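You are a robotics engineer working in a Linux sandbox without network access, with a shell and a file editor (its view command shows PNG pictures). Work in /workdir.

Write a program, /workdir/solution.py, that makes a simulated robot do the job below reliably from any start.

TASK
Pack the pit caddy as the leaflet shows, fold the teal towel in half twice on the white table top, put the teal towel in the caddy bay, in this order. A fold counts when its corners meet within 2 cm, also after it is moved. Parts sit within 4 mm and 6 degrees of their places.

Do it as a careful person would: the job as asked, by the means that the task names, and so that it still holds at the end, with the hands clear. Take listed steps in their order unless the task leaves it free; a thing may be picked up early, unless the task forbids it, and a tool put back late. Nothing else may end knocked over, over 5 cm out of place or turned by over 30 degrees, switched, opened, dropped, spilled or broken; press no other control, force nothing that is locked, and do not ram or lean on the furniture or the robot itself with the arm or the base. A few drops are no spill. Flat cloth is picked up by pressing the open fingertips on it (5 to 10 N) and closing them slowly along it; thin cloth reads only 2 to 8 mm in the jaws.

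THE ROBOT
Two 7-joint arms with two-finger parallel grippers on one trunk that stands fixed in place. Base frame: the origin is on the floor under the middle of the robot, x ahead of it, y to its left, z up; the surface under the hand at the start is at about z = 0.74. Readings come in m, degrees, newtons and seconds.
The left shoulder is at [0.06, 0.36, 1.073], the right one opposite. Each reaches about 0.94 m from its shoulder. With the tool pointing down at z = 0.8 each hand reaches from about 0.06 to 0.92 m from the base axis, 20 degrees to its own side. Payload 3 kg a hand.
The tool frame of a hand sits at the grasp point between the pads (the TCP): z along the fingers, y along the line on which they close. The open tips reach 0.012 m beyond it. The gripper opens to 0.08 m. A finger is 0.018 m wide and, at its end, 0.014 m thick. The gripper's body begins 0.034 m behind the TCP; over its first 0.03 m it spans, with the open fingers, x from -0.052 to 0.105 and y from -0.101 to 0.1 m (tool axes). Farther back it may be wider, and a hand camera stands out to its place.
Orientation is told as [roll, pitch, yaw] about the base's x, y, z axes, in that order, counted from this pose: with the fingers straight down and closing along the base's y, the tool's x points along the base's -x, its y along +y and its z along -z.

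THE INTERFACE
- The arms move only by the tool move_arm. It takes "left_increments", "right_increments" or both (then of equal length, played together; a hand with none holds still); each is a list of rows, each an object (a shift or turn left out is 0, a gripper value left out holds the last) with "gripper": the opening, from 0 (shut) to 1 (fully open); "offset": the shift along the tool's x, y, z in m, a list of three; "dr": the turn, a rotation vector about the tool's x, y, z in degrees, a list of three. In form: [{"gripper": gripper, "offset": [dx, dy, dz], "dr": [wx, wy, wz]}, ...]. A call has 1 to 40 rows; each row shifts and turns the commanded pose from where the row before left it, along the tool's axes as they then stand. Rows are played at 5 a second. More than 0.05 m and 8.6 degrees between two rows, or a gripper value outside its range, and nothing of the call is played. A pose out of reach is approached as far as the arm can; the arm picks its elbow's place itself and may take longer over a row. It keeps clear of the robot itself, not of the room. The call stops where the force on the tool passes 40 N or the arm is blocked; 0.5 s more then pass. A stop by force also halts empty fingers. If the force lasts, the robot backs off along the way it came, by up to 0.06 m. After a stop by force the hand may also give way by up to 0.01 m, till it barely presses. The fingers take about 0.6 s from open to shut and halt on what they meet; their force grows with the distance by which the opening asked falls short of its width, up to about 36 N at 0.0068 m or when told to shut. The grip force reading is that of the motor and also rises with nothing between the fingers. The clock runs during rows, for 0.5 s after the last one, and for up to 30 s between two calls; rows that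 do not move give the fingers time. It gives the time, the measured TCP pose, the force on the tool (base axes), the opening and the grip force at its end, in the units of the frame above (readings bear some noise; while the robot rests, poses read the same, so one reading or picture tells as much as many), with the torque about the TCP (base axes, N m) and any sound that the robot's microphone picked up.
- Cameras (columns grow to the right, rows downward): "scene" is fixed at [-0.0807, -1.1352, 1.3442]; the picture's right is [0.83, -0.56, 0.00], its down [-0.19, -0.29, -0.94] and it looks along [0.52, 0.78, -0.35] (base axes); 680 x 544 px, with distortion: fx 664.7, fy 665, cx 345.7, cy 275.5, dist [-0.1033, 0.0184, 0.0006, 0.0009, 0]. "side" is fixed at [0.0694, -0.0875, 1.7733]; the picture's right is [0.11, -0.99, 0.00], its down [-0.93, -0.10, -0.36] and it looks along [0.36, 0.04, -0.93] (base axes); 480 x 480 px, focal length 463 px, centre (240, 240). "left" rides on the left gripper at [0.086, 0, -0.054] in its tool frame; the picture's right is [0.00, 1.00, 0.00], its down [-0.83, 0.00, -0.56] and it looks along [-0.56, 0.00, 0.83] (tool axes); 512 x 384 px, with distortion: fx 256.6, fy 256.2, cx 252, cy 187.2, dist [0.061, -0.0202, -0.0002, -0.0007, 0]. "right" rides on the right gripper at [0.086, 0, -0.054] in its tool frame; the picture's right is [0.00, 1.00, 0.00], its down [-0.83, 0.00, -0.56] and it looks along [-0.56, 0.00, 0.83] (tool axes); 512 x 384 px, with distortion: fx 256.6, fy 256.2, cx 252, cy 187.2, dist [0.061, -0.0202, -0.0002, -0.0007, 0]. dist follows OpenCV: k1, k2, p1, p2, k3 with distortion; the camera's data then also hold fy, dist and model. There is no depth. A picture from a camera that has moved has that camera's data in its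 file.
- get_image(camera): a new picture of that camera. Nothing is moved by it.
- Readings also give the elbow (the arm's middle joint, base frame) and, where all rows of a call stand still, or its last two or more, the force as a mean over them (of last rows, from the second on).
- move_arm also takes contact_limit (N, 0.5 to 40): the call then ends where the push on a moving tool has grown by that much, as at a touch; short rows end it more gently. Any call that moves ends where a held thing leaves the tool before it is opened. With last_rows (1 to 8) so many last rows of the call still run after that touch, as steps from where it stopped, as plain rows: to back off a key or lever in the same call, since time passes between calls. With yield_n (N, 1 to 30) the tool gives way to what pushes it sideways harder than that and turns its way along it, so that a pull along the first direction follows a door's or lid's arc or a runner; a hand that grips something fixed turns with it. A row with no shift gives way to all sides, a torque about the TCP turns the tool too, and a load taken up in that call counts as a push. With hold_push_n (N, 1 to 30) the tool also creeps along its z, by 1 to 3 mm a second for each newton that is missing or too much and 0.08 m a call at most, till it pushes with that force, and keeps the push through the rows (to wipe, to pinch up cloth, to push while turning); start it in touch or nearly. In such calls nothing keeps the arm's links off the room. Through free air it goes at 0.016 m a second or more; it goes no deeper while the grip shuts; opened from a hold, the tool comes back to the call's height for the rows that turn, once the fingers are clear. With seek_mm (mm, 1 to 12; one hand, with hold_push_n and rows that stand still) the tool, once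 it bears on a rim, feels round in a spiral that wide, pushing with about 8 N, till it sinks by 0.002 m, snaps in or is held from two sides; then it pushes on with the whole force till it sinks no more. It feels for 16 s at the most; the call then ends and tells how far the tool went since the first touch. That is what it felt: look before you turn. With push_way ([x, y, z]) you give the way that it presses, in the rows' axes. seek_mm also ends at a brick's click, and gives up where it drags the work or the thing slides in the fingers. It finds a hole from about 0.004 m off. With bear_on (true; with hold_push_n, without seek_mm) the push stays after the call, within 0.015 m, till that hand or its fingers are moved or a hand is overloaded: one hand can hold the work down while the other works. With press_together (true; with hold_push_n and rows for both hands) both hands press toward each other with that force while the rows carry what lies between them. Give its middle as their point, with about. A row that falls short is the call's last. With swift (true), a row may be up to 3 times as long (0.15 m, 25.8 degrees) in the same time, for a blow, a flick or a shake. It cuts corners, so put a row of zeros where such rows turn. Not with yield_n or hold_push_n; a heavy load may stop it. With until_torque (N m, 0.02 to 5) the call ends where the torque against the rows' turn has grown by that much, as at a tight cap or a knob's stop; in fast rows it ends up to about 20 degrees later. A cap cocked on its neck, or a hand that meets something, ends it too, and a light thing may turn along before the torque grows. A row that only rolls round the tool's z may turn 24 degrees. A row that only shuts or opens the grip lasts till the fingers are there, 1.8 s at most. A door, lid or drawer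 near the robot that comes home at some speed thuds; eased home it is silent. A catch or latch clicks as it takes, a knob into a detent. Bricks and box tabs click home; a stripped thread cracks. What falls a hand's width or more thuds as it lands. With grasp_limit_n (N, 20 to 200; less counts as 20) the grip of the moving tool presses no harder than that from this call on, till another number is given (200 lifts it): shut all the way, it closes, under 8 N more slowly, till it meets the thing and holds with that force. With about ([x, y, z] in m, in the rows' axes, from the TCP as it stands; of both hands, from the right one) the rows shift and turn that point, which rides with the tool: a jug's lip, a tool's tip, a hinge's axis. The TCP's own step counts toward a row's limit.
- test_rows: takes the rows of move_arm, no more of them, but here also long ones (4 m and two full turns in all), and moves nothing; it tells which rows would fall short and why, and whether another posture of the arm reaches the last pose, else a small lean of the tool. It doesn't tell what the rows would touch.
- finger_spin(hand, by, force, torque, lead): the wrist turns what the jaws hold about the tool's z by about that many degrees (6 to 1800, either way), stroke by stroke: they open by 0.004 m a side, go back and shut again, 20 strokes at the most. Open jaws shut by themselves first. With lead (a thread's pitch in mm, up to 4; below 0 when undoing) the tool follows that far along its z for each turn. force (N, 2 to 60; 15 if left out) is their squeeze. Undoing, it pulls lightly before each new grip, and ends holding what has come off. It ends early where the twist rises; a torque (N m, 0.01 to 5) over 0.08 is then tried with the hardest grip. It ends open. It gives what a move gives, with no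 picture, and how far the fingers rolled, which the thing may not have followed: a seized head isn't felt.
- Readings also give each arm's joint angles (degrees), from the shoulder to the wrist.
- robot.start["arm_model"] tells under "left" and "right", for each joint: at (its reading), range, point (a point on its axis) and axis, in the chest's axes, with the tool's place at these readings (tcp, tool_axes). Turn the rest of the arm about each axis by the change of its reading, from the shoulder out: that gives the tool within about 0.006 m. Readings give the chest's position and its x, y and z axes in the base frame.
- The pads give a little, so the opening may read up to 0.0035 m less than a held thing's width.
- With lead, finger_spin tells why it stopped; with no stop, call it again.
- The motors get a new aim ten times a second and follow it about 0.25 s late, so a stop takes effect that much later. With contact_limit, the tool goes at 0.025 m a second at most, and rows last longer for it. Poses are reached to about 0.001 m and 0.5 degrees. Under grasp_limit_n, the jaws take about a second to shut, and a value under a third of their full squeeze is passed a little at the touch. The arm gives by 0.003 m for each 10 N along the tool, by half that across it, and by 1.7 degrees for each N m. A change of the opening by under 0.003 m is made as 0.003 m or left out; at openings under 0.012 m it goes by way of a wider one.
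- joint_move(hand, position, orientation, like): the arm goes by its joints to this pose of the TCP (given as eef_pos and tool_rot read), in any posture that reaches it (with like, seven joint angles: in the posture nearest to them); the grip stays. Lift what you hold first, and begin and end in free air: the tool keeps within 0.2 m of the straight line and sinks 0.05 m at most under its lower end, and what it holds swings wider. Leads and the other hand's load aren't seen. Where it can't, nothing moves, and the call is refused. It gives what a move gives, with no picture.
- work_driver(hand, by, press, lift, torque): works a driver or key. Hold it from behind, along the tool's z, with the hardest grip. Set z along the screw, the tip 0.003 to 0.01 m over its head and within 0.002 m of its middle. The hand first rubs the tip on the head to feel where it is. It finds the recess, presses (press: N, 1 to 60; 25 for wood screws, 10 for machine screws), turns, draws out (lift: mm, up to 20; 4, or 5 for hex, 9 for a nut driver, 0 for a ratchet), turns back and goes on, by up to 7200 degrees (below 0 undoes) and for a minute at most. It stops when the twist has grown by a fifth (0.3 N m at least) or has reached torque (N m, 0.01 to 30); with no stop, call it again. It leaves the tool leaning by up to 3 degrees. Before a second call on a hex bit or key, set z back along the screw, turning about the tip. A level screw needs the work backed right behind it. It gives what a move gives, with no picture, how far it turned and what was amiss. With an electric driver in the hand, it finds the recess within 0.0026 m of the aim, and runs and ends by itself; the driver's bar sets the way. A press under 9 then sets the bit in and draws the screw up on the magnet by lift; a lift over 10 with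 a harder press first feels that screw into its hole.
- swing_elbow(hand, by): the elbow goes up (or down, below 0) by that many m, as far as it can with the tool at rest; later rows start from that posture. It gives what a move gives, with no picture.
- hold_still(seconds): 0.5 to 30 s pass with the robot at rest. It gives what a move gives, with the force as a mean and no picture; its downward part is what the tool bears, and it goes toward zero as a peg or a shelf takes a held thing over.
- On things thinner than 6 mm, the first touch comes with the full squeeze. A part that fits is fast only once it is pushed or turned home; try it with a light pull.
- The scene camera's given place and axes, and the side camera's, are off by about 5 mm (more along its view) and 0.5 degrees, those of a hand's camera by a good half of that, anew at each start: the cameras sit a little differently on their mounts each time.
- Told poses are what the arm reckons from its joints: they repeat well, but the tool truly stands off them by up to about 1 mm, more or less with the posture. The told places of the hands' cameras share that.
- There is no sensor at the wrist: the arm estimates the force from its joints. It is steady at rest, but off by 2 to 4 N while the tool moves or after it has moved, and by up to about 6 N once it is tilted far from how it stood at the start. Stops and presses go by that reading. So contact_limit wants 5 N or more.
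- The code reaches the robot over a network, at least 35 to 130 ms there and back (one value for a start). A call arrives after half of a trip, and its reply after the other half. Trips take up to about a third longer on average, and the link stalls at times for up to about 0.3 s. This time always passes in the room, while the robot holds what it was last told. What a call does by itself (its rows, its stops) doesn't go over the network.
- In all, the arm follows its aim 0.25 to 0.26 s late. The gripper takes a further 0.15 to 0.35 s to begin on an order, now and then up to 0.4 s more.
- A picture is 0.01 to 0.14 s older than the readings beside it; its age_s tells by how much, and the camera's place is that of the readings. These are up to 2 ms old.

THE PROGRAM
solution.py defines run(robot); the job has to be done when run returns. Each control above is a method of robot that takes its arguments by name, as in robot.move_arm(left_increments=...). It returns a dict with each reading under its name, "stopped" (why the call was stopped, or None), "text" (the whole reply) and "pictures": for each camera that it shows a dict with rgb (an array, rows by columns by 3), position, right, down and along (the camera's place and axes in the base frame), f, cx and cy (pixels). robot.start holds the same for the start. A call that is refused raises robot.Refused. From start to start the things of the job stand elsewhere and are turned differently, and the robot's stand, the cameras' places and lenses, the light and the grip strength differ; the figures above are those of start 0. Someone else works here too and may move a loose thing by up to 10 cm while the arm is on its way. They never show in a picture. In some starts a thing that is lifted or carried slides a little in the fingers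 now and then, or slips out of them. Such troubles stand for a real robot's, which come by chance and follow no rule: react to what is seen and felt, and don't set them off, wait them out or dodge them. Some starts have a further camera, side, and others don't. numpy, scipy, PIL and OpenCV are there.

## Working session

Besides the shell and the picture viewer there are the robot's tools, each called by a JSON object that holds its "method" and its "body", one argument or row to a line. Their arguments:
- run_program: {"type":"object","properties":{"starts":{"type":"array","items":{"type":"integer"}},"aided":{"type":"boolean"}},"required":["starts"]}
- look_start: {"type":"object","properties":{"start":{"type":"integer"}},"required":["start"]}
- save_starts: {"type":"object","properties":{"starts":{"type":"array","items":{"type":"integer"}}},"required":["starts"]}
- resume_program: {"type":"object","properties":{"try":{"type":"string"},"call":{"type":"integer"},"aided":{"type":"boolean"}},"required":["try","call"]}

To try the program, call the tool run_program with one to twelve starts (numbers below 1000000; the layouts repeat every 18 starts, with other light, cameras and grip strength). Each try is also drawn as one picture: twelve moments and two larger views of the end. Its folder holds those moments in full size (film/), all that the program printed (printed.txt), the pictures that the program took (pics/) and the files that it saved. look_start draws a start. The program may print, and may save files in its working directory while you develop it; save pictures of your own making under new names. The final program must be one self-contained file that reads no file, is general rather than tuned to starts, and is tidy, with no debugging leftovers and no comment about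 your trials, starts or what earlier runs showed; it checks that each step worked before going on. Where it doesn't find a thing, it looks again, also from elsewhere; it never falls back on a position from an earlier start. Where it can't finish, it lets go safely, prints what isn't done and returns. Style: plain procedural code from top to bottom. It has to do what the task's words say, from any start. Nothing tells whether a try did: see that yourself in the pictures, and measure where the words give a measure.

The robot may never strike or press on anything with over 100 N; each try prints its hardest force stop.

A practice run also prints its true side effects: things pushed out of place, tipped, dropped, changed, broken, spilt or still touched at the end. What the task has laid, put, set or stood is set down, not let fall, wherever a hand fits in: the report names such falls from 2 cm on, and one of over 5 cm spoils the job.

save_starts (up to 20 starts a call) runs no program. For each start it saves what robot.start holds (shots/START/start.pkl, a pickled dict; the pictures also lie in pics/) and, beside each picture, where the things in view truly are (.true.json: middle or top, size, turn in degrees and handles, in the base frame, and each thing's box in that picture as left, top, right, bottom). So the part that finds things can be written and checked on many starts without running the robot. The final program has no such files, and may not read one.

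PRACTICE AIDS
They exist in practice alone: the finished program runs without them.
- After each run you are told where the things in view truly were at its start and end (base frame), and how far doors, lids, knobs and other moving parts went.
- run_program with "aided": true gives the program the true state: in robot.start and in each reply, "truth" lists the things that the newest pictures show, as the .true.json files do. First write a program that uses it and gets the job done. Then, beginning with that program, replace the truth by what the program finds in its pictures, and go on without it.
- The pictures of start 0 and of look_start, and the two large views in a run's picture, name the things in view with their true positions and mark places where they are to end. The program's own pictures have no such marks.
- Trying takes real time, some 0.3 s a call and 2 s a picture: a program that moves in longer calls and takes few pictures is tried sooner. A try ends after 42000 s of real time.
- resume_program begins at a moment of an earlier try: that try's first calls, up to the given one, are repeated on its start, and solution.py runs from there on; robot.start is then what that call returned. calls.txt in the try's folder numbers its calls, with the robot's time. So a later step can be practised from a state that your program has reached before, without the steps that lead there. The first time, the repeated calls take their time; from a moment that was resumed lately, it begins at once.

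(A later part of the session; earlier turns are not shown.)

```bash
cd /workdir && cat src/h_towel_see.py src/y_run.py; cat build.sh; cat w/dev.py w/e1.py; ls ckpt w
```

```text
# ---------------------------------------------------------------- seeing the towel

TOWEL_LONG, TOWEL_SHORT = 0.389, 0.275
OUTLINE_GAP = 0.002


def plan_view(views, name, low, high, gap, height=0.002):
    """A layer as seen from above on a level: one map for each view, NaN where it doesn't show."""
    xs, ys = np.arange(low[0], high[0], gap), np.arange(low[1], high[1], gap)
    cells = lattice(xs, ys, [state["table"] + height])
    return np.array([sample(layer(view, name), project(view, cells)).reshape(len(xs), len(ys)) for view in views])


def towel_outline(views, low, high, gap=0.001, height=0.002):
    """The outline of the teal patch that the views agree on, counterclockwise; or None."""
    teal = np.nan_to_num(np.fmin.reduce(plan_view(views, "teal", low, high, gap, height)))
    teal = cv2.morphologyEx(cv2.GaussianBlur(teal, (0, 0), 0.8), cv2.MORPH_CLOSE, np.ones((5, 5), np.uint8))
    patches, _ = cv2.findContours(np.uint8(teal > 0.45), cv2.RETR_EXTERNAL, cv2.CHAIN_APPROX_NONE)
    patch = max(patches, key=cv2.contourArea, default=None)
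    if patch is None or cv2.contourArea(patch) * gap ** 2 < 0.001:
        return None
    line = ndimage.gaussian_filter1d(patch[:, 0, ::-1] * gap + np.asarray(low)[:2], 1.5, axis=0, mode="wrap")
    line = line[::int(np.sign(area_of(line)))]
    along = np.r_[0, np.cumsum(length(np.diff(line, axis=0)))]
    return np.c_[tuple(np.interp(np.arange(0, along[-1], OUTLINE_GAP), along, line[:, k]) for k in (0, 1))]


def area_of(outline):
    return np.sum(outline[:, 0] * np.roll(outline[:, 1], -1) - outline[:, 1] * np.roll(outline[:, 0], -1)) / 2


def left_of(way):
    return np.asarray(way)[..., ::-1] * [-1, 1]


def straight_run(points):
    """The line along which these points set out: a point on it, its way, and how far they keep to it."""
    for count in range(8, min(len(points), 30), 2):
        middle = points[2:count].mean(axis=0)
        way = unit((points[2:count] - middle).T @ np.arange(count - 2))
        if count > 8 and np.abs((points[2:count] - middle) @ left_of(way)).max() > 0.0015:
            break
        run = middle, way, count * OUTLINE_GAP
    return run


def corners_of(outline):
    """The outline's pointed places, each with a score for how much it looks like a corner of the towel."""
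    ahead, behind = np.roll(outline, -8, axis=0) - outline, outline - np.roll(outline, 8, axis=0)
    bend = wrap(heading(ahead) - heading(behind))
    corners = []
    for index in np.flatnonzero((bend > 45) & (bend == ndimage.maximum_filter1d(bend, 17, mode="wrap"))):
        onward = np.roll(outline, -index, axis=0)
        (a, way_a, run_a), (b, way_b, run_b) = straight_run(onward), straight_run(np.roll(onward[::-1], 1, axis=0))
        angle = (heading(way_b) - heading(way_a)) % 360
        tip = outline[index]
        bluntness = 0.01
        if 20 < angle < 150:
            meeting = a + way_a * np.linalg.solve(np.c_[way_a, -way_b], b - a)[0]
            bluntness = length(outline - meeting).min()
            tip = meeting if bluntness < 0.005 else tip
        score = (np.exp(-((angle - 90) / 16) ** 2) * ramp(bluntness, 0.007, 0.003)
                 * (0.4 + 0.3 * ramp(run_a, 0.016, 0.05) + 0.3 * ramp(run_b, 0.016, 0.05)))
        corners.append({"tip": tip, "inward": direction(heading(way_a) + angle / 2), "angle": angle,
                        "score": score, "index": index})
    return corners


def edge_between(outline, first, second):
    """How straight the outline runs from one corner to the other, from 0 to 1."""
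    stretch = np.roll(outline, -first["index"], axis=0)[:(second["index"] - first["index"]) % len(outline)]
    off = (stretch - first["tip"]) @ left_of(unit(second["tip"] - first["tip"]))
    return ramp(np.abs(off).max(), 0.035, 0.012)


def rectangle_of(outline):
    """The four corners of the outline's straight sides, counterclockwise from a long side; and its worst stray."""
    corners = cv2.boxPoints(cv2.minAreaRect(np.float32(outline))).astype(float)
    corners = corners[::int(np.sign(area_of(corners)))]
    if length(corners[1] - corners[0]) < length(corners[2] - corners[1]):
        corners = np.roll(corners, 1, axis=0)
    for _ in range(3):
        normals = left_of(unit(np.roll(corners, -1, axis=0) - corners))
        off = dot(outline[:, None] - corners, normals)
        side = off.argmin(axis=1)
        lines = [cv2.fitLine(np.float32(outline[side == k] * 1000), cv2.DIST_HUBER, 0, 0.01, 0.01).ravel()
                 for k in range(4) if np.sum(side == k) > 5]
        if len(lines) < 4:
            break
        corners = np.array([a[2:] + a[:2] * np.linalg.lstsq(np.c_[a[:2], -b[:2]], b[2:] - a[2:], rcond=None)[0][0]
                            for a, b in zip(np.roll(lines, 1, axis=0), lines)], float) / 1000
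    missing = length(outline[:, None] - corners).min(axis=0).max()
    return corners, max(np.abs(off.min(axis=1)).max(), missing * 0.7)


def clean_edge(outline, way):
    """The two corners of a long side of the towel that lies flat to beyond the middle, counterclockwise; or None.

    A hem that was held may be tucked under a little, so only the side that trailed along this way counts,
    unless the towel shows its full width.
    """
    corners = rectangle_of(outline)[0]
    for first, second in (corners[:2], corners[2:]):
        ahead = unit(second - first)
        along, depth = (outline - first) @ ahead, (outline - first) @ left_of(ahead)
        flanks = [along[(depth > 0.02) & (depth < TOWEL_SHORT / 2 + 0.025) & (side * (along - TOWEL_LONG / 2) > 0)]
                  for side in (-1, 1)]
        if min(map(len, flanks)) < 50 or max(map(np.ptp, flanks)) > 0.02:
            continue
        start, end = map(np.median, flanks)
        base = depth[(depth < 0.1) & (along > start + 0.025) & (along < end - 0.025)]
        trailed = way is not None and left_of(ahead) @ way > 0.7
        if (abs(end - start - TOWEL_LONG) < 0.018 and len(base) and np.abs(base).max() < 0.011
                and -(0.055 if trailed else 0.008) < np.median(depth[depth > 0.19].tolist() or 0) - TOWEL_SHORT < 0.02):
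            return first + start * ahead, first + end * ahead
    return None


def loop_of(outline, way, along, across):
    """The middle and the outward way of the folded side that led along this way; None unless the fold is neat.

    Neat is a rectangle of about this size along that side and across it. If the corners of the
    layers don't meet, one layer stands out and the rectangle is too large.
    """
    corners, stray = rectangle_of(outline)
    sides = np.roll(corners, -1, axis=0) - corners
    lead = (-left_of(unit(sides)) @ way).argmax()
    excess = length(np.roll(sides, -lead, axis=0)) - [along, across] * 2
    if stray > 0.011 or excess.max() > 0.010 or excess.min() < -0.016:
        return None
    outward = unit(-left_of(sides[lead] - sides[lead - 2]))
    return corners.mean(axis=0) + outward * ((corners[lead] + sides[lead] / 2 - corners.mean(axis=0)) @ outward), outward


def edge_near(view, spot, outward):
    """The towel's edge where it is expected at this spot, as seen from near; None if it isn't there."""
    steps = np.arange(-0.025, 0.0251, 0.0005)
    spots = spot + steps[:, None, None] * outward + span(-0.015, 0.015, 0.003)[:, None] * left_of(outward)
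    points = np.dstack([spots, np.full(spots.shape[:2], state["table"] + 0.003)])
    teal = np.nan_to_num(sample(layer(view, "teal"), project(view, points))) > 0.45
    if teal[:20].mean() < 0.7 or teal[-20:].mean() > 0.3:
        return None
    return spot + outward * np.median(steps[-1 - teal[::-1].argmax(axis=0)])


def work_area():
    """The low and high corner of the part of the table where the towel is looked for."""
    x, y = state["walls"] - ROOM
    return np.array([x - 0.30, y - 0.95]), np.array([x + 0.48, y + 0.2])


def chart_table(views):
    """Notes the other heap of cloth, and for each spot of the table how much room it has round it."""
    low, high = work_area()
    cells = lattice(np.arange(low[0], high[0], 0.01), np.arange(low[1], high[1], 0.01), [state["table"]])
    state["heaps"] = {"shirt": heap_cloud(views, "yellow", cells[cells[:, 1] < state["caddy"][1] - 0.25], 0.14)}
    bare = np.maximum(*[np.nan_to_num(plan_view(views, name, low, high, 0.01)).max(axis=0) for name in ("white", "teal")])
    bare = ndimage.binary_closing(bare > 0.4, iterations=2)
    to_things = cKDTree(obstacles()[:, :2]).query(cells[:, :2])[0].reshape(bare.shape)
    state["room"] = np.minimum(ndimage.distance_transform_edt(bare) * 0.02, to_things)


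def room_at(spots):
    return np.nan_to_num(sample(state["room"].T, (spots[..., :2] - work_area()[0]) / 0.01))


def stand_back(robot):
    """Takes the hands up and away from each other, and raises the elbows."""
    aims = state["aim"]
    apart = min(aims["left"][1] - aims["right"][1] - 0.34, 0)
    ways = {hand: [np.r_[aims[hand][0], aims[hand][1] + share * apart * (hand == "right"),
                         max(aims[hand][2], state["table"] + height), aims[hand][3:]]
                   for share, height in ((0.3, 0.16), (1, SAFE_HEIGHT))] for hand in HANDS}
    if move(robot, ways):
        for hand in HANDS[::-1] * 2:
            go(robot, hand, ways[hand][1], step=0.02)
    for hand in HANDS:
        note(robot.swing_elbow(hand=hand, by=0.2))


def see_towel(robot):
    """Looks over the table with both hands and returns the towel's outline."""
    x, y = state["walls"] - ROOM
    stand_back(robot)
    for ahead, aside, pitch in ((0.52, -0.38, 20), (0.48, -0.42, 5), (0.45, -0.25, 30)):
        hop(robot, {hand: np.array([ahead, y + aside + 0.17 * SIDE[hand], state["table"] + 0.36, 0, pitch, 0])
                    for hand in HANDS}, opening=0.08)
        views = [look(robot, hand) for hand in HANDS]
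        outline = towel_outline(views, *work_area())
        if outline is not None:
            chart_table(views)
            return outline
    raise Unfinished("the towel was not found")


def run(robot):
    state.update(aim={}, pose={}, width={}, mount={}, table=0.74, seats=make_seats(), parts=[], heaps={},
                 folds=0, way=None, rounds=0)
    note(robot.start)
    try:
        first_looks(robot)
        pack_caddy(robot)
        pack_towel(robot)
    except Unfinished as trouble:
        print("Not done:", trouble)
    hop(robot, {hand: rest_pose(hand) for hand in HANDS}, opening=0.08)
#!/bin/bash
# ./build.sh [extra files...]  -> solution.py
cd /workdir && cat src/*.py "$@" > solution.py && python3 -c "import solution" && wc -l solution.py


# ---------------- DEV instrumentation (not part of the final program)
import pickle as _pk, time as _tm, traceback as _tb, sys as _sys
np.set_printoptions(suppress=True, precision=4, linewidth=250)
_D = {"n": 0, "depth": 0, "looks": 0}
def _fmt(x):
    if isinstance(x, dict):
        if "foot" in x: return "<%s %s %s z%s y%.0f%s>" % (x["colour"], x["kind"], (x["foot"]*1000).round(1), np.degrees(x["axes"][:2,2]).round(1), heading(x["axes"][:,0]), " s%.2f" % x["score"] if "score" in x else "")
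        if "raw" in x: return "view%s" % x.get("id", "")
        if "spot" in x: return "seat(%s %s %.3f)" % (x["colour"], x["kind"], x["rest"])
        return "{" + ",".join("%s:%s" % (k, _fmt(v)) for k, v in x.items()) + "}"
    if isinstance(x, np.ndarray): return str(x.round(4)) if x.size < 13 else "arr%s" % (x.shape,)
    if isinstance(x, (list, tuple)): return "[" + ", ".join(map(_fmt, x[:12])) + "]"
    if isinstance(x, (float, np.floating)): return "%.4g" % x
    if hasattr(x, "move_arm"): return ""
    return str(x)
def log(*a):
    with open("log.txt", "a") as f: f.write("%4d %6.1f %s%s\n" % (_D["n"], state.get("reply", {}).get("t", 0), " " * _D["depth"], " ".join(map(_fmt, a))))
def _wrap(name, args=True, pre=False, extra=None):
    f = globals().get(name)
    if f is None: return
    def g(*a, **k):
        if pre: log(">", name, *(a if args else ()))
        _D["depth"] += 1; t = _tm.process_time()
        try: r = f(*a, **k)
        finally: _D["depth"] -= 1
        log(name, *(a if args and not pre else ()), "->", r, *(extra() if extra else ()), "cpu%.1f" % (_tm.process_time() - t) if _tm.process_time() - t > 1 else "")
        return r
    globals()[name] = g
_look = look
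def look(robot, hand):
    v = _look(robot, hand); _D["looks"] += 1; v["id"] = "%d%s" % (_D["n"], hand[0])
    p = _D["pic"]
    with open("looks.pkl", "ab") as f:
        _pk.dump(dict(n=_D["n"], hand=hand, by=_sys._getframe(1).f_code.co_name, pic={k: x for k, x in p.items() if k != "rgb"}, png=cv2.imencode(".png", p["rgb"])[1], pose=v["pose"], width=state["width"][hand], mount=state["mount"].get(hand), truth=_D.get("truth"),
                      state={k: x for k, x in state.items() if k not in ("views", "reply", "heaps")}), f)
    return v
class _Robot:
    def __init__(s, r): s.r = r; s.start = r.start; s.Refused = r.Refused
    def __getattr__(s, name):
        f = getattr(s.r, name)
        def g(**k):
            _D["n"] += 1
            try: r = f(**k)
            except s.Refused as e: log("REFUSED", name, str(e)[:200]); raise
            if "truth" in r: _D["truth"] = r["truth"]
            if name == "get_image": _D["pic"] = r["pictures"][k["camera"]]
            elif name == "swing_elbow": log("SWING", k, r["left_elbow"], r["right_elbow"])
            elif name == "test_rows":
                if "fall short" in r["text"]: log("short:", r["text"][:130].replace("\n", " "))
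            else:
                snd = [l for l in r["text"].splitlines() if "sound" in l.lower() or "heard" in l.lower()]
                extra = [l for l in r["text"].splitlines() if "out of reach" in l or (l.split(":")[0] not in r and not l.startswith(("chest", "left_", "right_", "t:")))]
                if extra and not r.get("stopped"): log("TEXT", " | ".join(extra)[:400])
                if r.get("stopped") or snd or "contact_limit" in k or "hold_push_n" in k:
                    log("STOP" if r.get("stopped") else "move", str(r.get("stopped")).replace("the force on the tool changed by as much as was asked","touch")[:330], snd, *[(h[0], np.array(r[h + "_eef_pos"]), np.array(r[h + "_force"]), r[h + "_gripper_width"], *((np.array(r[h + "_torque"]), np.array(r[h + "_tool_rot"])) if "hold_push_n" in k else ())) for h in HANDS if h + "_increments" in k])
            return r
        return g
for _n in ("find_caddy", "find_leaflet", "find_mount", "nothing_moved", "in_reach"): _wrap(_n, args=False)
for _n in ("refit_caddy",): _wrap(_n)
for _n in ("check_grip", "set_jaws"): _wrap(_n)
_wrap("plan_transfer", args=False)
for _n in ("fill_seat", "pick_up", "insert", "shift", "set_down"): _wrap(_n, pre=True)
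_wrap("survey", extra=lambda: (len(state["views"]), state["parts"]))
_pl = part_likeness
def part_likeness(views, part, *a, **k):
    r = _pl(views, part, *a, **k)
    if _sys._getframe(1).f_code.co_name in ("pick_up", "fill_seat") or (_sys._getframe(1).f_code.co_name == "nothing_moved" and r < 0.5): log("likeness", views, part, r)
    return r
_run = run
def run(robot):
    try: _run(_Robot(robot))
    except Exception: log(_tb.format_exc()); print(_tb.format_exc()[-600:])
    log("END", [s["filled"] for s in state["seats"]]); _pk.dump({k: x for k, x in state.items() if k not in ("views", "reply")}, open("state.pkl", "wb"))
    print("calls", _D["n"], "looks", _D["looks"], "filled", sum(s["filled"] for s in state["seats"]))
for _n in ("plan_pair", "plan_single", "clean_edge"): _wrap(_n, args=False)
_wrap("lay_down", args=False, extra=lambda: (state["way"], state["aim"]["left"].round(2), state["aim"]["right"].round(2)))
_wrap("nip", extra=lambda: (state["width"],))
for _n in ("pull_taut", "edge_near"): _wrap(_n)
for _n in ("fold_along", "fold_across", "take_ridge", "draw_packet", "give_up"): _wrap(_n, pre=True)
_wrap("spread_once", args=False, pre=True)
_lo = loop_of
def loop_of(o, *a):
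    r = _lo(o, *a); c, st = rectangle_of(o); log("RECT", (length(np.roll(c, -1, 0) - c) * 1000).round(), round(st * 1000, 1), "->", r); return r

_wrap("take_corner", args=False)
def plane_img(v, lo, hi, res=.001):
    P = np.stack(np.broadcast_arrays(np.arange(hi[0], lo[0], -res)[:, None], np.arange(hi[1], lo[1], -res)[None], .742), -1)
    uv = project(v, P).astype(np.float32)
    return np.uint8(255 * np.clip(cv2.remap(v["rgb"], uv[..., 0], uv[..., 1], cv2.INTER_CUBIC)[:, :, ::-1] * .7, 0, 1) ** .7).copy()
def save_img(tag, im):
    _D["snaps"] = _D.get("snaps", 0) + 1; cv2.imwrite("s%02d_%s.png" % (_D["snaps"], tag), im)
def truth_corners():
    t = [t for t in (_D.get("truth") or []) if "towel" in t["name"]]
    return np.array(t[0]["own_corners"]) if t else None
def draw_outline(views, o, tag="see"):
    mid = (o.min(0) + o.max(0)) / 2; lo, hi, res = mid - .26, mid + .26, .0012
    im = plane_img(min(views, key=lambda v: length(v["at"][:2] - mid)), lo, hi, res)
    px = lambda p: (int((hi[1] - p[1]) / res), int((hi[0] - p[0]) / res))
    for p in o[::2]: cv2.circle(im, px(p), 0, (0, 255, 255), -1)
    for c in corners_of(o):
        cv2.line(im, px(c["tip"]), px(c["tip"] + .03 * c["inward"]), (0, 0, 255), 1); cv2.putText(im, "%.2f" % c["score"], px(c["tip"] - .02 * c["inward"] + [0, .015]), 0, .45, (0, 0, 200), 1)
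    tc = truth_corners()
    if tc is not None:
        for k, p in enumerate(tc): cv2.circle(im, px(p), 3, (255, 0, 255), 1); cv2.putText(im, str(k), px(p + [0, -.005, 0]), 0, .4, (255, 0, 255), 1)
        log("TRUE", tc.ravel(), np.array([length(tc[i] - tc[j]) for i, j in ((0, 1), (1, 2), (2, 3), (3, 0), (0, 2), (1, 3))]).round(3))
    cv2.putText(im, "n%d mid %.2f %.2f area %.4f" % (_D["n"], *mid, area_of(o)), (4, im.shape[0] - 6), 0, .45, (255, 0, 0), 1)
    save_img(tag, im)
_to = towel_outline
def towel_outline(views, *a, **k):
    o = _to(views, *a, **k)
    if o is not None and _sys._getframe(1).f_code.co_name in ("see_towel", "see_packet"): draw_outline(views, o)
    return o
CKPT = 0
def experiment(robot):
    state.update(way=np.array([-1.0, 0.0]), folds=1, rounds=29)
    pack_towel(robot)
ckpt:
0.pkl
1.pkl
15.pkl
2.pkl
4.pkl

w:
a.png
aided1.py
armfit.py
b.png
cam.py
dev.py
e1.py
exp.py
exp_arm.py
lib.py
mont.py
padfit.py
scene0.png
scene1.png
show.sh
side0.png
side1.png
sol_prev.py
src_bak_048
t1.py
t2.py
t3.py
t4.py
t5.py
t6.py
t7.py
tr.py
truth.py
```

```bash
cd /workdir && sed -n 1,60p w/exp.py; ls runs | tail -5; ls runs/*050*; cat runs/050*/log.txt | cut -c1-260 | tail -30
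```

```text
# ---------------- experiment harness: resume from a packed state
def _packed_state(robot):
    import glob as _g
    best = None
    for f in sorted(_g.glob("/workdir/ckpt/*.pkl")):
        s = _pk.load(open(f, "rb"))
        if s["_id"] == CKPT: best = s
    state.update(best); state.update(aim={}, folds=0, way=None, rounds=0)
    note(robot.start)
    _D["truth"] = robot.start.get("truth")
def towel_truth():
    return [t for t in (_D.get("truth") or []) if "towel" in t["name"]]
def snap(robot, tag="", cams=("scene", "side")):
    for c in cams:
        try: r = robot.get_image(camera=c)
        except Exception as e: continue
        _D["snaps"] = _D.get("snaps", 0) + 1
        cv2.imwrite("s%02d_%s_%s.png" % (_D["snaps"], tag, c), r["pictures"][c]["rgb"][:, :, ::-1])
    log("SNAP", tag)
def run(robot):
    r = _Robot(robot)
    try:
        _packed_state(r); experiment(r)
    except Exception: log(_tb.format_exc()); print(_tb.format_exc()[-600:])
    _pk.dump({k: x for k, x in state.items() if k not in ("views", "reply")}, open("state.pkl", "wb"))
def tpinch(robot, hand, xy, yaw, opening=0.04, pitch=0, push=7, n=8):
    pose = np.array([xy[0], xy[1], 0.74 + 0.012, 0, pitch, yaw], float)
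    hop(robot, {hand: raised(pose, 0.12)}, opening=opening)
    go(robot, hand, raised(pose, 0.012), step=0.03)
    rows = [{}] * 3 + [{"gripper": opening / 0.08 * (1 - (k + 1) / n)} for k in range(n)] + [{}] * 2
    r = robot.move_arm(**{hand + "_increments": rows}, hold_push_n=push, push_way=(tool_axes(pose).T @ -UP).tolist(), grasp_limit_n=200)
    note(r, exact=(hand,))
def hsnap(robot, hand, tag):
    v = look(robot, hand); _D["snaps"] = _D.get("snaps", 0) + 1
    cv2.imwrite("s%02d_%s_%s.png" % (_D["snaps"], tag, hand), v["raw"][:, :, ::-1]); return v
def own(robot, k=None):
    robot.get_image(camera="side")
    c = np.array(towel_truth()[0]["own_corners"]); return c if k is None else c[k]
def pair(x, z, y0, half, pitch=0):
    return {"left": np.r_[x, y0 + half, z, 0, pitch, -90], "right": np.r_[x, y0 - half, z, 0, pitch, 90]}
def both(robot, poses, **k):
    return move(robot, {h: [p[h] for p in poses] for h in HANDS}, **k)
def top(robot, tag="t", x=0.45, y=-0.24):
    hop(robot, {"left": np.r_[0.44, 0.3, 1.08, 0, 20, 0], "right": np.r_[x + .1, y, 1.12, 0, 34, 0]}, opening=0.08)
    hsnap(robot, "right", tag); snap(robot, tag, ("side",))
def stretch(robot, x, z, y0, h0, hmax=0.24):
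    both(robot, [pair(x, z, y0, h0)], step=0.03)
    both(robot, [pair(x, z, y0, hmax)], step=0.005, contact_limit=5)
    return (state["pose"]["left"][1] - state["pose"]["right"][1]) / 2
def edge_pinch(robot, hand, c, other, inside, along=0.018, inward=0.02, w=0.05, **k):
    e = unit((other - c)[:2]); n = np.array([-e[1], e[0]]); n *= np.sign(n @ (inside - c)[:2])
    xy = c[:2] + along * e + inward * n
    tpinch(robot, hand, xy, wrist_yaw(hand, xy, heading(e))[0], w, n=10, **k)
def home(robot):
    for h in HANDS:
        hop(robot, {h: np.r_[0.5, 0.1 if h == "left" else -0.4, 1.05, 0, 0, -30 * SIDE[h]]})
        note(robot.swing_elbow(hand=h, by=0.2))
def lean(p, deg):
046_start0
047_start0
048_start0
049_start0
050_start0
calls.txt
film
film.png
log.txt
looks.pkl
pics
printed.txt
s01_see.png
solution.py
state.pkl
   6 1060.6 > spread_once
   7 1060.6   in_reach -> True 
   7 1060.6  plan_pair -> [5.182, {left:[{tip:[ 0.5206 -0.038 ],inward:[-0.7074 -0.7068],angle:91.46,score:0.9917,index:262}, -180, 89.69, 12],right:[{tip:[ 0.5184 -0.4291],inward:[-0.6913  0.7226],angle:95.45,score:0.8904,index:67}, 133.7, 89.69, 12]}] 
  12 1068.3    move None [] [l, [ 0.4799 -0.0436  0.7594], [ 2.3 -0.2 -0.2], 0.0499]
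  13 1070.0    move None [] [l, [ 0.4798 -0.0447  0.7572], [ 0.  -2.7  5.5], 0.0038, [0.28 0.26 0.06], [  0.2  11.4 -90.3]]
  14 1079.9   nip  left [  0.479   -0.0435   0.7536   0.      12.     -90.0233] -> True {left:0.0022,right:0.0499} 
  14 1079.9  take_corner -> 1 
  18 1082.0    move None [] [r, [ 0.4872 -0.387   0.7591], [-1.  -0.2  1. ], 0.0499]
  19 1083.6    move None [] [r, [ 0.4882 -0.3872  0.7563], [-1.4  0.7  6.2], 0.0022, [ 0.18 -0.1   0.06], [ 0.  11.8 43.8]]
  20 1093.8   nip  right [ 0.4873 -0.3875  0.7536  0.     12.     43.73  ] -> True {left:0.0022,right:0.0022} 
  20 1093.8  take_corner -> -1 
  23 1098.8   STOP stopped in row 4 (left hand): touch; the commanded pose now lies on the row's line, as far along as the tool got [] [l, [ 0.5007 -0.0411  1.1407], [ 0.7 -2.4 -1. ], 0.0019] [r, [ 0.4992 -0.3995  1.1408], [-2.   0.6  1.5], 0.0022]
  24 1101.0  pull_taut  0.46 -> 0.3499 
  25 1101.0   in_reach -> True 
  27 1111.0  lay_down -> True [0.7071 0.7071] [  0.55  -0.08   0.79  -0.02 -15.05 -45.  ] [  0.79  -0.33   0.79   0.02  12.05 134.98] 
  29 1114.0 spread_once -> None 
  29 1114.0 Traceback (most recent call last):
  File "solution.py", line 2185, in run
    _packed_state(r); experiment(r)
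                      ~~~~~~~~~~^^^
  File "solution.py", line 2288, in experiment
    pack_towel(robot)
    ~~~~~~~~~~^^^^^^^
  File "solution.py", line 2030, in pack_towel
    fold_towel(robot)
    ~~~~~~~~~~^^^^^^^
  File "solution.py", line 1954, in fold_towel
    raise Unfinished("the towel could not be folded neatly")
<run_path>.Unfinished: the towel could not be folded neatly
```

```bash
cd /workdir && cat src/f_survey.py src/g_pack.py
```

```text
# ---------------------------------------------------------------- looking round

OTHER = {"left": "right", "right": "left"}
SAFE_HEIGHT = 0.30
ROOM = np.array([0.46, 0.30])  # The hands stay this near to the caddy ahead and to the left, where walls stand.


def rest_pose(hand):
    """Where a hand waits, out of the other one's way."""
    y = max(0.42, state["caddy"][1] + 0.05) if hand == "left" else -0.52
    return np.array([0.44, y, state["table"] + 0.34, 0, 20, 0])


def hop(robot, goals, **options):
    """Moves hands to their poses, straight up first where they are low."""
    ways = {}
    for hand, goal in goals.items():
        here = state["aim"][hand]
        ways[hand] = [np.r_[here[:2], max(here[2], min(goal[2], state["table"] + SAFE_HEIGHT)), here[3:]], goal]
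    return move(robot, ways, **options)


def first_looks(robot):
    """Calibrates the hands' cameras and finds the caddy and the leaflet."""
    views = []
    for left_y, right_y in ((0.33, -0.20), (0.55, -0.05), (0.10, -0.45)):
        hop(robot, {hand: [0.52, y, state["table"] + 0.38, 0, 25, 0] for hand, y in zip(HANDS, (left_y, right_y))},
            opening=0.08)
        for hand in HANDS:
            if hand not in state["mount"]:
                view = make_view(robot.get_image(camera=hand)["pictures"][hand])
                mount, share = find_mount(view, state["pose"][hand])
                if share > 0.6:
                    state["mount"][hand] = mount
            views.append(look(robot, hand))
        state["caddy"] = find_caddy(views[-2:])
        if state["caddy"] is not None and len(state["mount"]) == 2:
            break
    if state["caddy"] is None:
        raise Unfinished("the caddy was not found")
    x, y = state["caddy"][:2]
    state["walls"] = np.array([x, y]) + ROOM
    views = []
    for aside in (-0.05, 0.08, -0.2):
        hop(robot, {"left": [x + 0.08, y + aside, state["table"] + 0.33, 0, -25, 0], "right": rest_pose("right")})
        views.append(look(robot, "left"))
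        state["leaflet"] = find_leaflet(views)
        if state["leaflet"] is not None:
            return
    raise Unfinished("the leaflet was not found")


def follow_caddy(view, search=True):
    """Measures the caddy anew in this view; False if it can't be made out."""
    frame, share = refit_caddy([view], state["caddy"])
    if share < 0.55:
        frame = find_caddy([view]) if search else None
    if frame is not None:
        state["caddy"] = frame
    return frame is not None


def viewpoints():
    """Hands and poses from which to look over the table, the most telling first."""
    x, y = state["caddy"][:2]
    spots = [("left", 0.09, -0.22, 0, 30, 0), ("right", 0.06, -0.56, 15, 20, 0), ("left", 0.19, -0.12, 0, 22, 0),
             ("left", 0.10, -0.34, 0, 22, -25), ("left", 0.10, 0.08, 0, 25, 0), ("right", 0.16, -0.42, 0, 20, 25)]
    return [(hand, np.array([x + ahead, y + aside, state["table"] + 0.33, *angles]))
            for hand, ahead, aside, *angles in spots]


def look_from(robot, hand, pose):
    hop(robot, {hand: pose, OTHER[hand]: rest_pose(OTHER[hand])}, opening=0.08)
    return look(robot, hand)


def table_cells(gap):
    """Points on the table round the caddy and on the floor of its bay."""
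    x, y = state["caddy"][:2]
    cells = block([x - 0.24, y - 0.64, state["table"]], [x + 0.48, y + 0.34, state["table"]], gap)
    spots = caddy_spots(cells)
    in_bay = (np.abs(spots - BAY) < BAY_HALF - 0.01).all(axis=1)
    cells[in_bay, 2] += CADDY_FLOOR
    ahead, aside = ((cells[:, :2] - state["leaflet"][:2]) @ turn(state["leaflet"][2])[:2, :2]).T
    on_leaflet = (ahead > -0.005) & (np.abs(aside) < LEAFLET_HALF)
    return cells[(in_bay | (np.abs(spots) > CADDY_HALF + 0.01).any(axis=1)) & ~on_leaflet]


def survey(robot):
    """Finds the caddy, the parts that are still loose and the heaps of cloth."""
    wanted = Counter((seat["kind"], seat["colour"]) for seat in state["seats"] if not seat["filled"])
    views, found = [], {}
    for hand, pose in viewpoints():
        view = look_from(robot, hand, pose)
        if not views:
            follow_caddy(view)
        views.append(covered(view, packed_clouds()))
        cells = table_cells(0.004)
        for key, count in wanted.items():
            for some in (views, views[-1:]):
                if len(found.get(key, ())) < count:
                    found[key] = max(found.get(key, []), find_parts(some, *key, count, cells), key=len)
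        if all(len(found[key]) == count for key, count in wanted.items()):
            break
    state["parts"] = [part for parts in found.values() for part in parts]
    state["heaps"]["towel"] = heap_cloud(views, "teal", table_cells(0.012), 0.075)
    state["views"] = views


# ---------------------------------------------------------------- packing the caddy

# Where a part is held, counted from its foot: standing, and when it has fallen over.
GRIP_HEIGHTS = {"wheel": (0.027, 0.015), "pack": (0.082, 0.072), "bottle": (0.0705, 0.044)}
# The hand's pitch for packing. A wheel is held aslant, so that the post passes beside the hand.
PACKING_PITCHES = {"wheel": (38,), "pack": (0, 20), "bottle": (0, 20)}
SHIFTING_PITCHES, RIGHTING_PITCHES = (0, -20, 20), (50, -20, -33)
GRIP_FORCE, GRIP_ROOM, RELEASE_ROOM = 25, 0.018, 0.006


def grip_at(pose, part):
    """The part as seen from the tool frame at this pose, with its width between the fingers."""
    axes = tool_axes(pose).T @ part["axes"]
    width = {"wheel": 2 * WHEEL_RADIUS, "pack": PACK_SIZE[np.abs(axes[1]).argmax()],
             "bottle": 0.0176 if stands(part) else 0.028}[part["kind"]]
    return {"width": width, **part, "foot": (part["foot"] - pose[:3]) @ tool_axes(pose), "axes": axes}


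def span_of(grip):
    """How wide the part is between the open fingers, which is more than its width if it lies askew."""
    points = part_cloud(grip)
    between = (np.abs(points[:, 0]) < 0.012) & (np.abs(points[:, 2]) < 0.011)
    return max(grip["width"], 2 * np.abs(points[between, 1]).max(initial=0) - 0.001)


def in_hand(hand, grip):
    pose = state["pose"][hand]
    return {**grip, "foot": pose[:3] + tool_axes(pose) @ grip["foot"], "axes": tool_axes(pose) @ grip["axes"]}


def holding_pose(hand, grip, goal):
    """The pose at which the held part is at the goal."""
    axes = goal["axes"] @ grip["axes"].T
    pose = pose_from(goal["foot"] - axes @ grip["foot"], axes)
    pose[5] = wrist_yaw(hand, pose, pose[5])[0]
    return pose


def rating(hand, pose, opening, room, cloud):
    """How good a pose is for the hand, if it comes down on it with room to spare; None if it won't do."""
    load = effort({hand: np.array([pose, raised(pose, 0.12)])})
    if load >= 1:
        return None
    gap = room * 0.7
    for by in (0, 0.02, 0.05):
        gap = min(gap, clearance(raised(pose, by), opening + room, cloud) + by / 50)
        if gap < room / 5:
            return None
    return gap - 0.006 * load - 2e-5 * abs(pose[5]) - 1e-4 * abs(pose[4])


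def near_to(part, cloud):
    return cloud[np.linalg.norm(cloud - part["foot"], axis=1) < 0.33]


def grasps_for(hand, part, pitches, cloud):
    """Poses in which a hand can take the part, the best first."""
    axis = part["axes"][:, 2]
    place = part["foot"] + axis * GRIP_HEIGHTS[part["kind"]][not stands(part)]
    place[2] = max(place[2], state["table"] + 0.018)
    first = heading(part["axes"][:, 0] if stands(part) else axis)
    any_yaw = pitches == SHIFTING_PITCHES or (stands(part) and part["kind"] != "pack")
    cloud, rated = near_to(part, cloud), []
    for yaw, pitch in lattice(first + np.arange(0, 360, 10 if any_yaw else 180), pitches):
        pose = np.r_[place, 0, pitch, wrist_yaw(hand, place, yaw)[0]]
        grip = grip_at(pose, part)
        opening = span_of(grip)
        value = rating(hand, pose, opening, GRIP_ROOM, cloud) if opening + GRIP_ROOM < 0.08 else None
        if value is not None:
            rated.append((value - opening + grip["width"], pose))
    return [pose for _, pose in sorted(rated, key=lambda pair: -pair[0])]


def puts_for(hand, grip, goals, cloud):
    """The goals to which the hand can bring the held part, each with the hand's pose there, the best first."""
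    rated = []
    for goal in goals:
        pose = holding_pose(hand, grip, goal)
        if abs(pose[3]) < 5 and abs(pose[4]) < 72:
            value = rating(hand, pose, grip["width"], RELEASE_ROOM, near_to(goal, cloud))
            if value is not None:
                rated.append((value - goal["cost"], goal, pose))
    return [(goal, pose) for _, goal, pose in sorted(rated, key=lambda entry: -entry[0])]


def carry_height(start, end, cloud):
    """A height at which the hand and its part pass over everything between two poses."""
    lowest = POST_TOP + 0.015 + max(start[2], end[2] if abs(start[4] - end[4]) > 5 else 0) - state["table"]
    for height in np.arange(lowest, SAFE_HEIGHT, 0.03):
        if all(clearance(at_height(pose, height), 0.08, cloud) > 0.015 for pose in segment(start, end, 12)):
            return height
    return SAFE_HEIGHT


def plan_transfer(robot, hand, part, goals, pitches):
    """How a hand can bring the part to one of the goals: its grasp, that goal and the height between; or None."""
    cloud = obstacles([part])
    grasps, tests = grasps_for(hand, part, pitches, cloud), 0
    while grasps and goals and tests < 16:
        grasp = grasps[0]
        grasps = [other for other in grasps if np.abs(other - grasp).max() > 12]
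        tests += 1
        if not in_reach(robot, {hand: [at_height(grasp, 0.2), grasp]}):
            continue
        for goal, put in puts_for(hand, grip_at(grasp, part), goals, cloud)[:7:2]:
            height = carry_height(grasp, put, cloud)
            above = at_height(grasp, height)
            tests += 1
            if in_reach(robot, {hand: [above, grasp, above, at_height(put, height), put]}):
                return grasp, goal, height
    return None


def nothing_moved(view):
    """Whether the loose parts that show in this view are still where they were found."""
    for part in state["parts"]:
        distance = np.linalg.norm(middle_of(part) - view["at"])
        nearer = [part_cloud(other) for other in state["parts"]
                  if np.linalg.norm(middle_of(other) - view["at"]) < distance - 1e-6]
        if distance < 0.35 and part_likeness([covered(view, nearer + packed_clouds())], part,
                                             in_view=0.12, unseen=1.0) < 0.25:
            return False
    return True


def holds(hand, grip):
    return abs(state["width"][hand] + 0.001 - grip["width"]) < 0.004


def let_go(robot, hand, height):
    """Opens the fingers a little and draws the hand straight up to this height."""
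    set_jaws(robot, hand, state["width"][hand] + RELEASE_ROOM + 0.001)
    go(robot, hand, raised(state["aim"][hand], 0.025), step=0.01)
    go(robot, hand, at_height(state["aim"][hand], height))


def pick_up(robot, hand, part, grasp, height):
    """Takes the part and lifts it; returns how it sits in the hand, or None."""
    grip = grip_at(grasp, part)
    if hop(robot, {hand: at_height(grasp, max(height, 0.2))}, opening=span_of(grip) + GRIP_ROOM):
        return None
    for over in (0.04, 0.0):
        view = look(robot, hand)
        part, share = refit([view], part)
        if share < 0.4 or part_likeness([view], part) < 0.35 or (over and not nothing_moved(view)):
            return None
        grasp = holding_pose(hand, grip, part)
        trust_readings(hand)
        if go(robot, hand, raised(grasp, over), **({"step": 0.02} if over else {"contact_limit": 8})):
            return None
    width = set_jaws(robot, hand, 0, grasp_limit_n=GRIP_FORCE) + 0.001
    if not grip["width"] - 0.004 < width < span_of(grip) + 0.004:
        let_go(robot, hand, height)
        return None
    grip = grip_at(state["pose"][hand], {**part, "width": width})
    grip["foot"][1] = 0.0
    seen, share = refit([look(robot, hand)], in_hand(hand, grip), (0.002, 0.0002, 0, 0, 0, 0), turn(grasp[5]))
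    if share > 0.5:
        grip = grip_at(state["pose"][hand], seen)
    if go(robot, hand, raised(grasp, 0.03), step=0.015) is None:
        go(robot, hand, at_height(grasp, height))
    return grip


def check_grip(view, hand, grip):
    """How the part sits in the hand now that it may have slid; None if it is gone."""
    if not holds(hand, grip):
        return None
    frame = turn(state["pose"][hand][5])
    seen, share = refit([view], in_hand(hand, grip), (0.0003, 0, 0.004, 0, 0, 0), frame, (12, 6, 3, 2))
    turned, better = refit([view], seen, (0.004, 0, 0.004, 0, 8, 0), frame, (16, 10, 6, 3, 2))
    if better > max(share + 0.15, 0.5):
        seen, share = turned, better
    return grip_at(state["pose"][hand], seen) if share > 0.4 else grip


def carry(robot, hand, grip, goal, height):
    """Brings the held part over the goal; False if it is lost or the arm doesn't get there."""
    for _ in range(3):
        if not holds(hand, grip):
            return False
        if go(robot, hand, at_height(state["aim"][hand], height),
              at_height(holding_pose(hand, grip, goal), height)) is None:
            return True
    return False


def set_down(robot, hand, grip, goal, height):
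    """Carries the held part to a free place on the table and leaves it there."""
    if not carry(robot, hand, grip, goal, height) and holds(hand, grip):
        raise Unfinished("the arm is held up with a part in its hand")
    grip = check_grip(look(robot, hand), hand, grip)
    if grip is not None:
        put = holding_pose(hand, grip, goal)
        go(robot, hand, raised(put, 0.02), step=0.02)
        go(robot, hand, raised(put, -0.004), contact_limit=6)
        let_go(robot, hand, height)


def seat_goal(seat, spin, lift):
    """The part in its seat, turned about its axis and released a little over its rest."""
    part = seated(seat)
    return {**part, "foot": part["foot"] + UP * lift, "axes": turn(spin) @ part["axes"],
            "spin": spin, "lift": lift, "cost": 0.3 * lift}


def insert(robot, grip, seat, goal, height):
    """Lowers the left hand's part into its seat. Returns whether it went in, and the grip if it is still held."""
    clear = seat["rim"] - seat["rest"] - goal["lift"]
    for nudge in ((0, 0), (0, 0), (1, 0), (-1, 0), (0, 1), (0, -1)):
        if not carry(robot, "left", grip, goal, height):
            break
        for close in (False, True):
            view = look(robot, "left")
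            grip = check_grip(view, "left", grip)
            if grip is None:
                return False, None
            if not follow_caddy(covered(view, [part_cloud(in_hand("left", grip))]), search=not close) and not close:
                return False, grip
            goal = seat_goal(seat, goal["spin"], goal["lift"])
            put = holding_pose("left", grip, goal) + np.r_[0.0015 * np.array(nudge), 0, 0, 0, 0]
            trust_readings("left")
            if np.linalg.norm(put[:2] - state["aim"]["left"][:2]) > 0.004:
                go(robot, "left", np.r_[put[:2], state["aim"]["left"][2], put[3:]])
            go(robot, "left", raised(put, clear + (0.004 if close else 0.012)), step=0.02)
        for push in (6, 10):
            go(robot, "left", raised(put, 0 if goal["lift"] else -0.002), contact_limit=push)
            if state["pose"]["left"][2] < put[2] + 0.003 and holds("left", grip):
                return True, grip
    return False, grip if holds("left", grip) else None


def free_places(part, count=6):
    """Points on the bare table, near the caddy and far from other things, where there is room for the part."""
    cells = table_cells(0.03)
    cells = cells[cells[:, 2] == state["table"]]
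    round_about = cells[:, None] + np.vstack([arc(0.07, 0, count=8), np.zeros(3)])
    white = np.nan_to_num([sample(layer(view, "white"), project(view, round_about)) for view in state["views"]])
    cells = cells[white.max(axis=0).min(axis=1) > 0.5]
    room = cKDTree(obstacles([part])[:, :2]).query(cells[:, :2])[0]
    merit = np.minimum(room, 0.13) - 0.15 * np.linalg.norm(cells - in_caddy([0.03, -0.25]), axis=1)
    merit[room < (0.045 if stands(part) else 0.065)] = -np.inf
    places = []
    while len(places) < count and np.isfinite(merit).any():
        places.append(cells[merit.argmax()])
        merit[np.linalg.norm(cells - places[-1], axis=1) < 0.05] = -np.inf
    return places


def transfer(robot, part, goals, pitches):
    """Has one of the hands bring the part to one of the goals on the table; False if neither can."""
    for hand in HANDS:
        if goals and grasps_for(hand, part, pitches, obstacles([part])):
            hop(robot, {OTHER[hand]: rest_pose(OTHER[hand])})
            plan = plan_transfer(robot, hand, part, goals, pitches)
            if plan:
                grip = pick_up(robot, hand, part, plan[0], plan[2])
                if grip is not None:
                    set_down(robot, hand, grip, *plan[1:])
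                return True
    return False


def shift(robot, part):
    """Stands the part where it can be taken for packing, or lays it where it can be stood up."""
    kind, cloud, places = part["kind"], obstacles([part]), free_places(part)

    def goals_for(axes, height):
        return [{**resting_at(part, place, turn(yaw) @ axes, height), "cost": 0.0005 * rank}
                for rank, place in enumerate(places) for yaw in range(0, 360, 30)]

    standing = goals_for(np.eye(3), HEIGHTS[kind] / 2)
    if kind == "pack":
        standing = [goal for goal in standing if grasps_for("left", goal, PACKING_PITCHES[kind], cloud)]
    else:
        standing = [goal for first in range(0, len(standing), 12) for goal in standing[first:first + 12]
                    * bool(grasps_for("left", standing[first], PACKING_PITCHES[kind], cloud))]
    if stands(part):
        elsewhere = [goal for goal in standing if kind == "pack" or np.linalg.norm(goal["foot"] - part["foot"]) > 0.02]
        return transfer(robot, part, elsewhere, SHIFTING_PITCHES)
    if transfer(robot, part, standing, RIGHTING_PITCHES):
        return True
    level = CADDY_FLOOR * (np.abs(caddy_spots(middle_of(part))) < CADDY_HALF).all()
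    lying = [goal for goal in goals_for(part["axes"], middle_of(part)[2] - state["table"] - level)
             if any(puts_for("left", grip_at(grasp, goal), standing[:24], cloud)
                    for grasp in grasps_for("left", goal, RIGHTING_PITCHES, cloud))]
    return transfer(robot, part, lying, SHIFTING_PITCHES)


def make_room(robot, parts):
    """Shifts one of these parts, which can't be packed from where they are, or else a part next to one."""
    def distance(other):
        return min(np.linalg.norm(other["foot"] - part["foot"]) for part in parts)

    for part in sorted(state["parts"], key=distance):
        if distance(part) < 0.17 and shift(robot, part):
            return


def fill_seat(robot, seat):
    """One attempt at bringing a fitting part into the seat."""
    survey(robot)
    hop(robot, {"right": rest_pose("right")})
    kind = seat["kind"]
    fitting = [part for part in state["parts"] if (part["kind"], part["colour"]) == (kind, seat["colour"])]
    goals = [seat_goal(seat, spin, lift) for spin in range(0, 360, 180 if kind == "pack" else 10)
             for lift in ((0.0, 0.004, 0.008, 0.012) if kind == "wheel" else (0.0,))]
    for part in sorted(filter(stands, fitting), key=lambda part: np.linalg.norm(part["foot"][:2] - state["caddy"][:2])):
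        plan = plan_transfer(robot, "left", part, goals, PACKING_PITCHES[kind])
        if plan:
            break
    else:
        if fitting:
            make_room(robot, fitting)
        return
    grasp, goal, height = plan
    grip = pick_up(robot, "left", part, grasp, height)
    if grip is None:
        return
    went_in, grip = insert(robot, grip, seat, goal, height)
    if went_in:
        let_go(robot, "left", 0.18)
        view = look(robot, "left")
        follow_caddy(covered(view, [part_cloud(seated(seat))]), search=False)
        seen, _ = refit([view], seated(seat), (0.002, 0.002, 0.002, 0, 0, 2))
        seat["filled"] = part_likeness([view], seen, above=0.01 if kind == "wheel" else 0.05) > 0.4
    elif grip is not None:
        set_down(robot, "left", grip, part, height)


def pack_caddy(robot):
    for seat in state["seats"]:
        for _ in range(10):
            fill_seat(robot, seat)
            if seat["filled"]:
                break
        else:
            raise Unfinished(f"a {seat['colour']} {seat['kind']} could not be packed")
```

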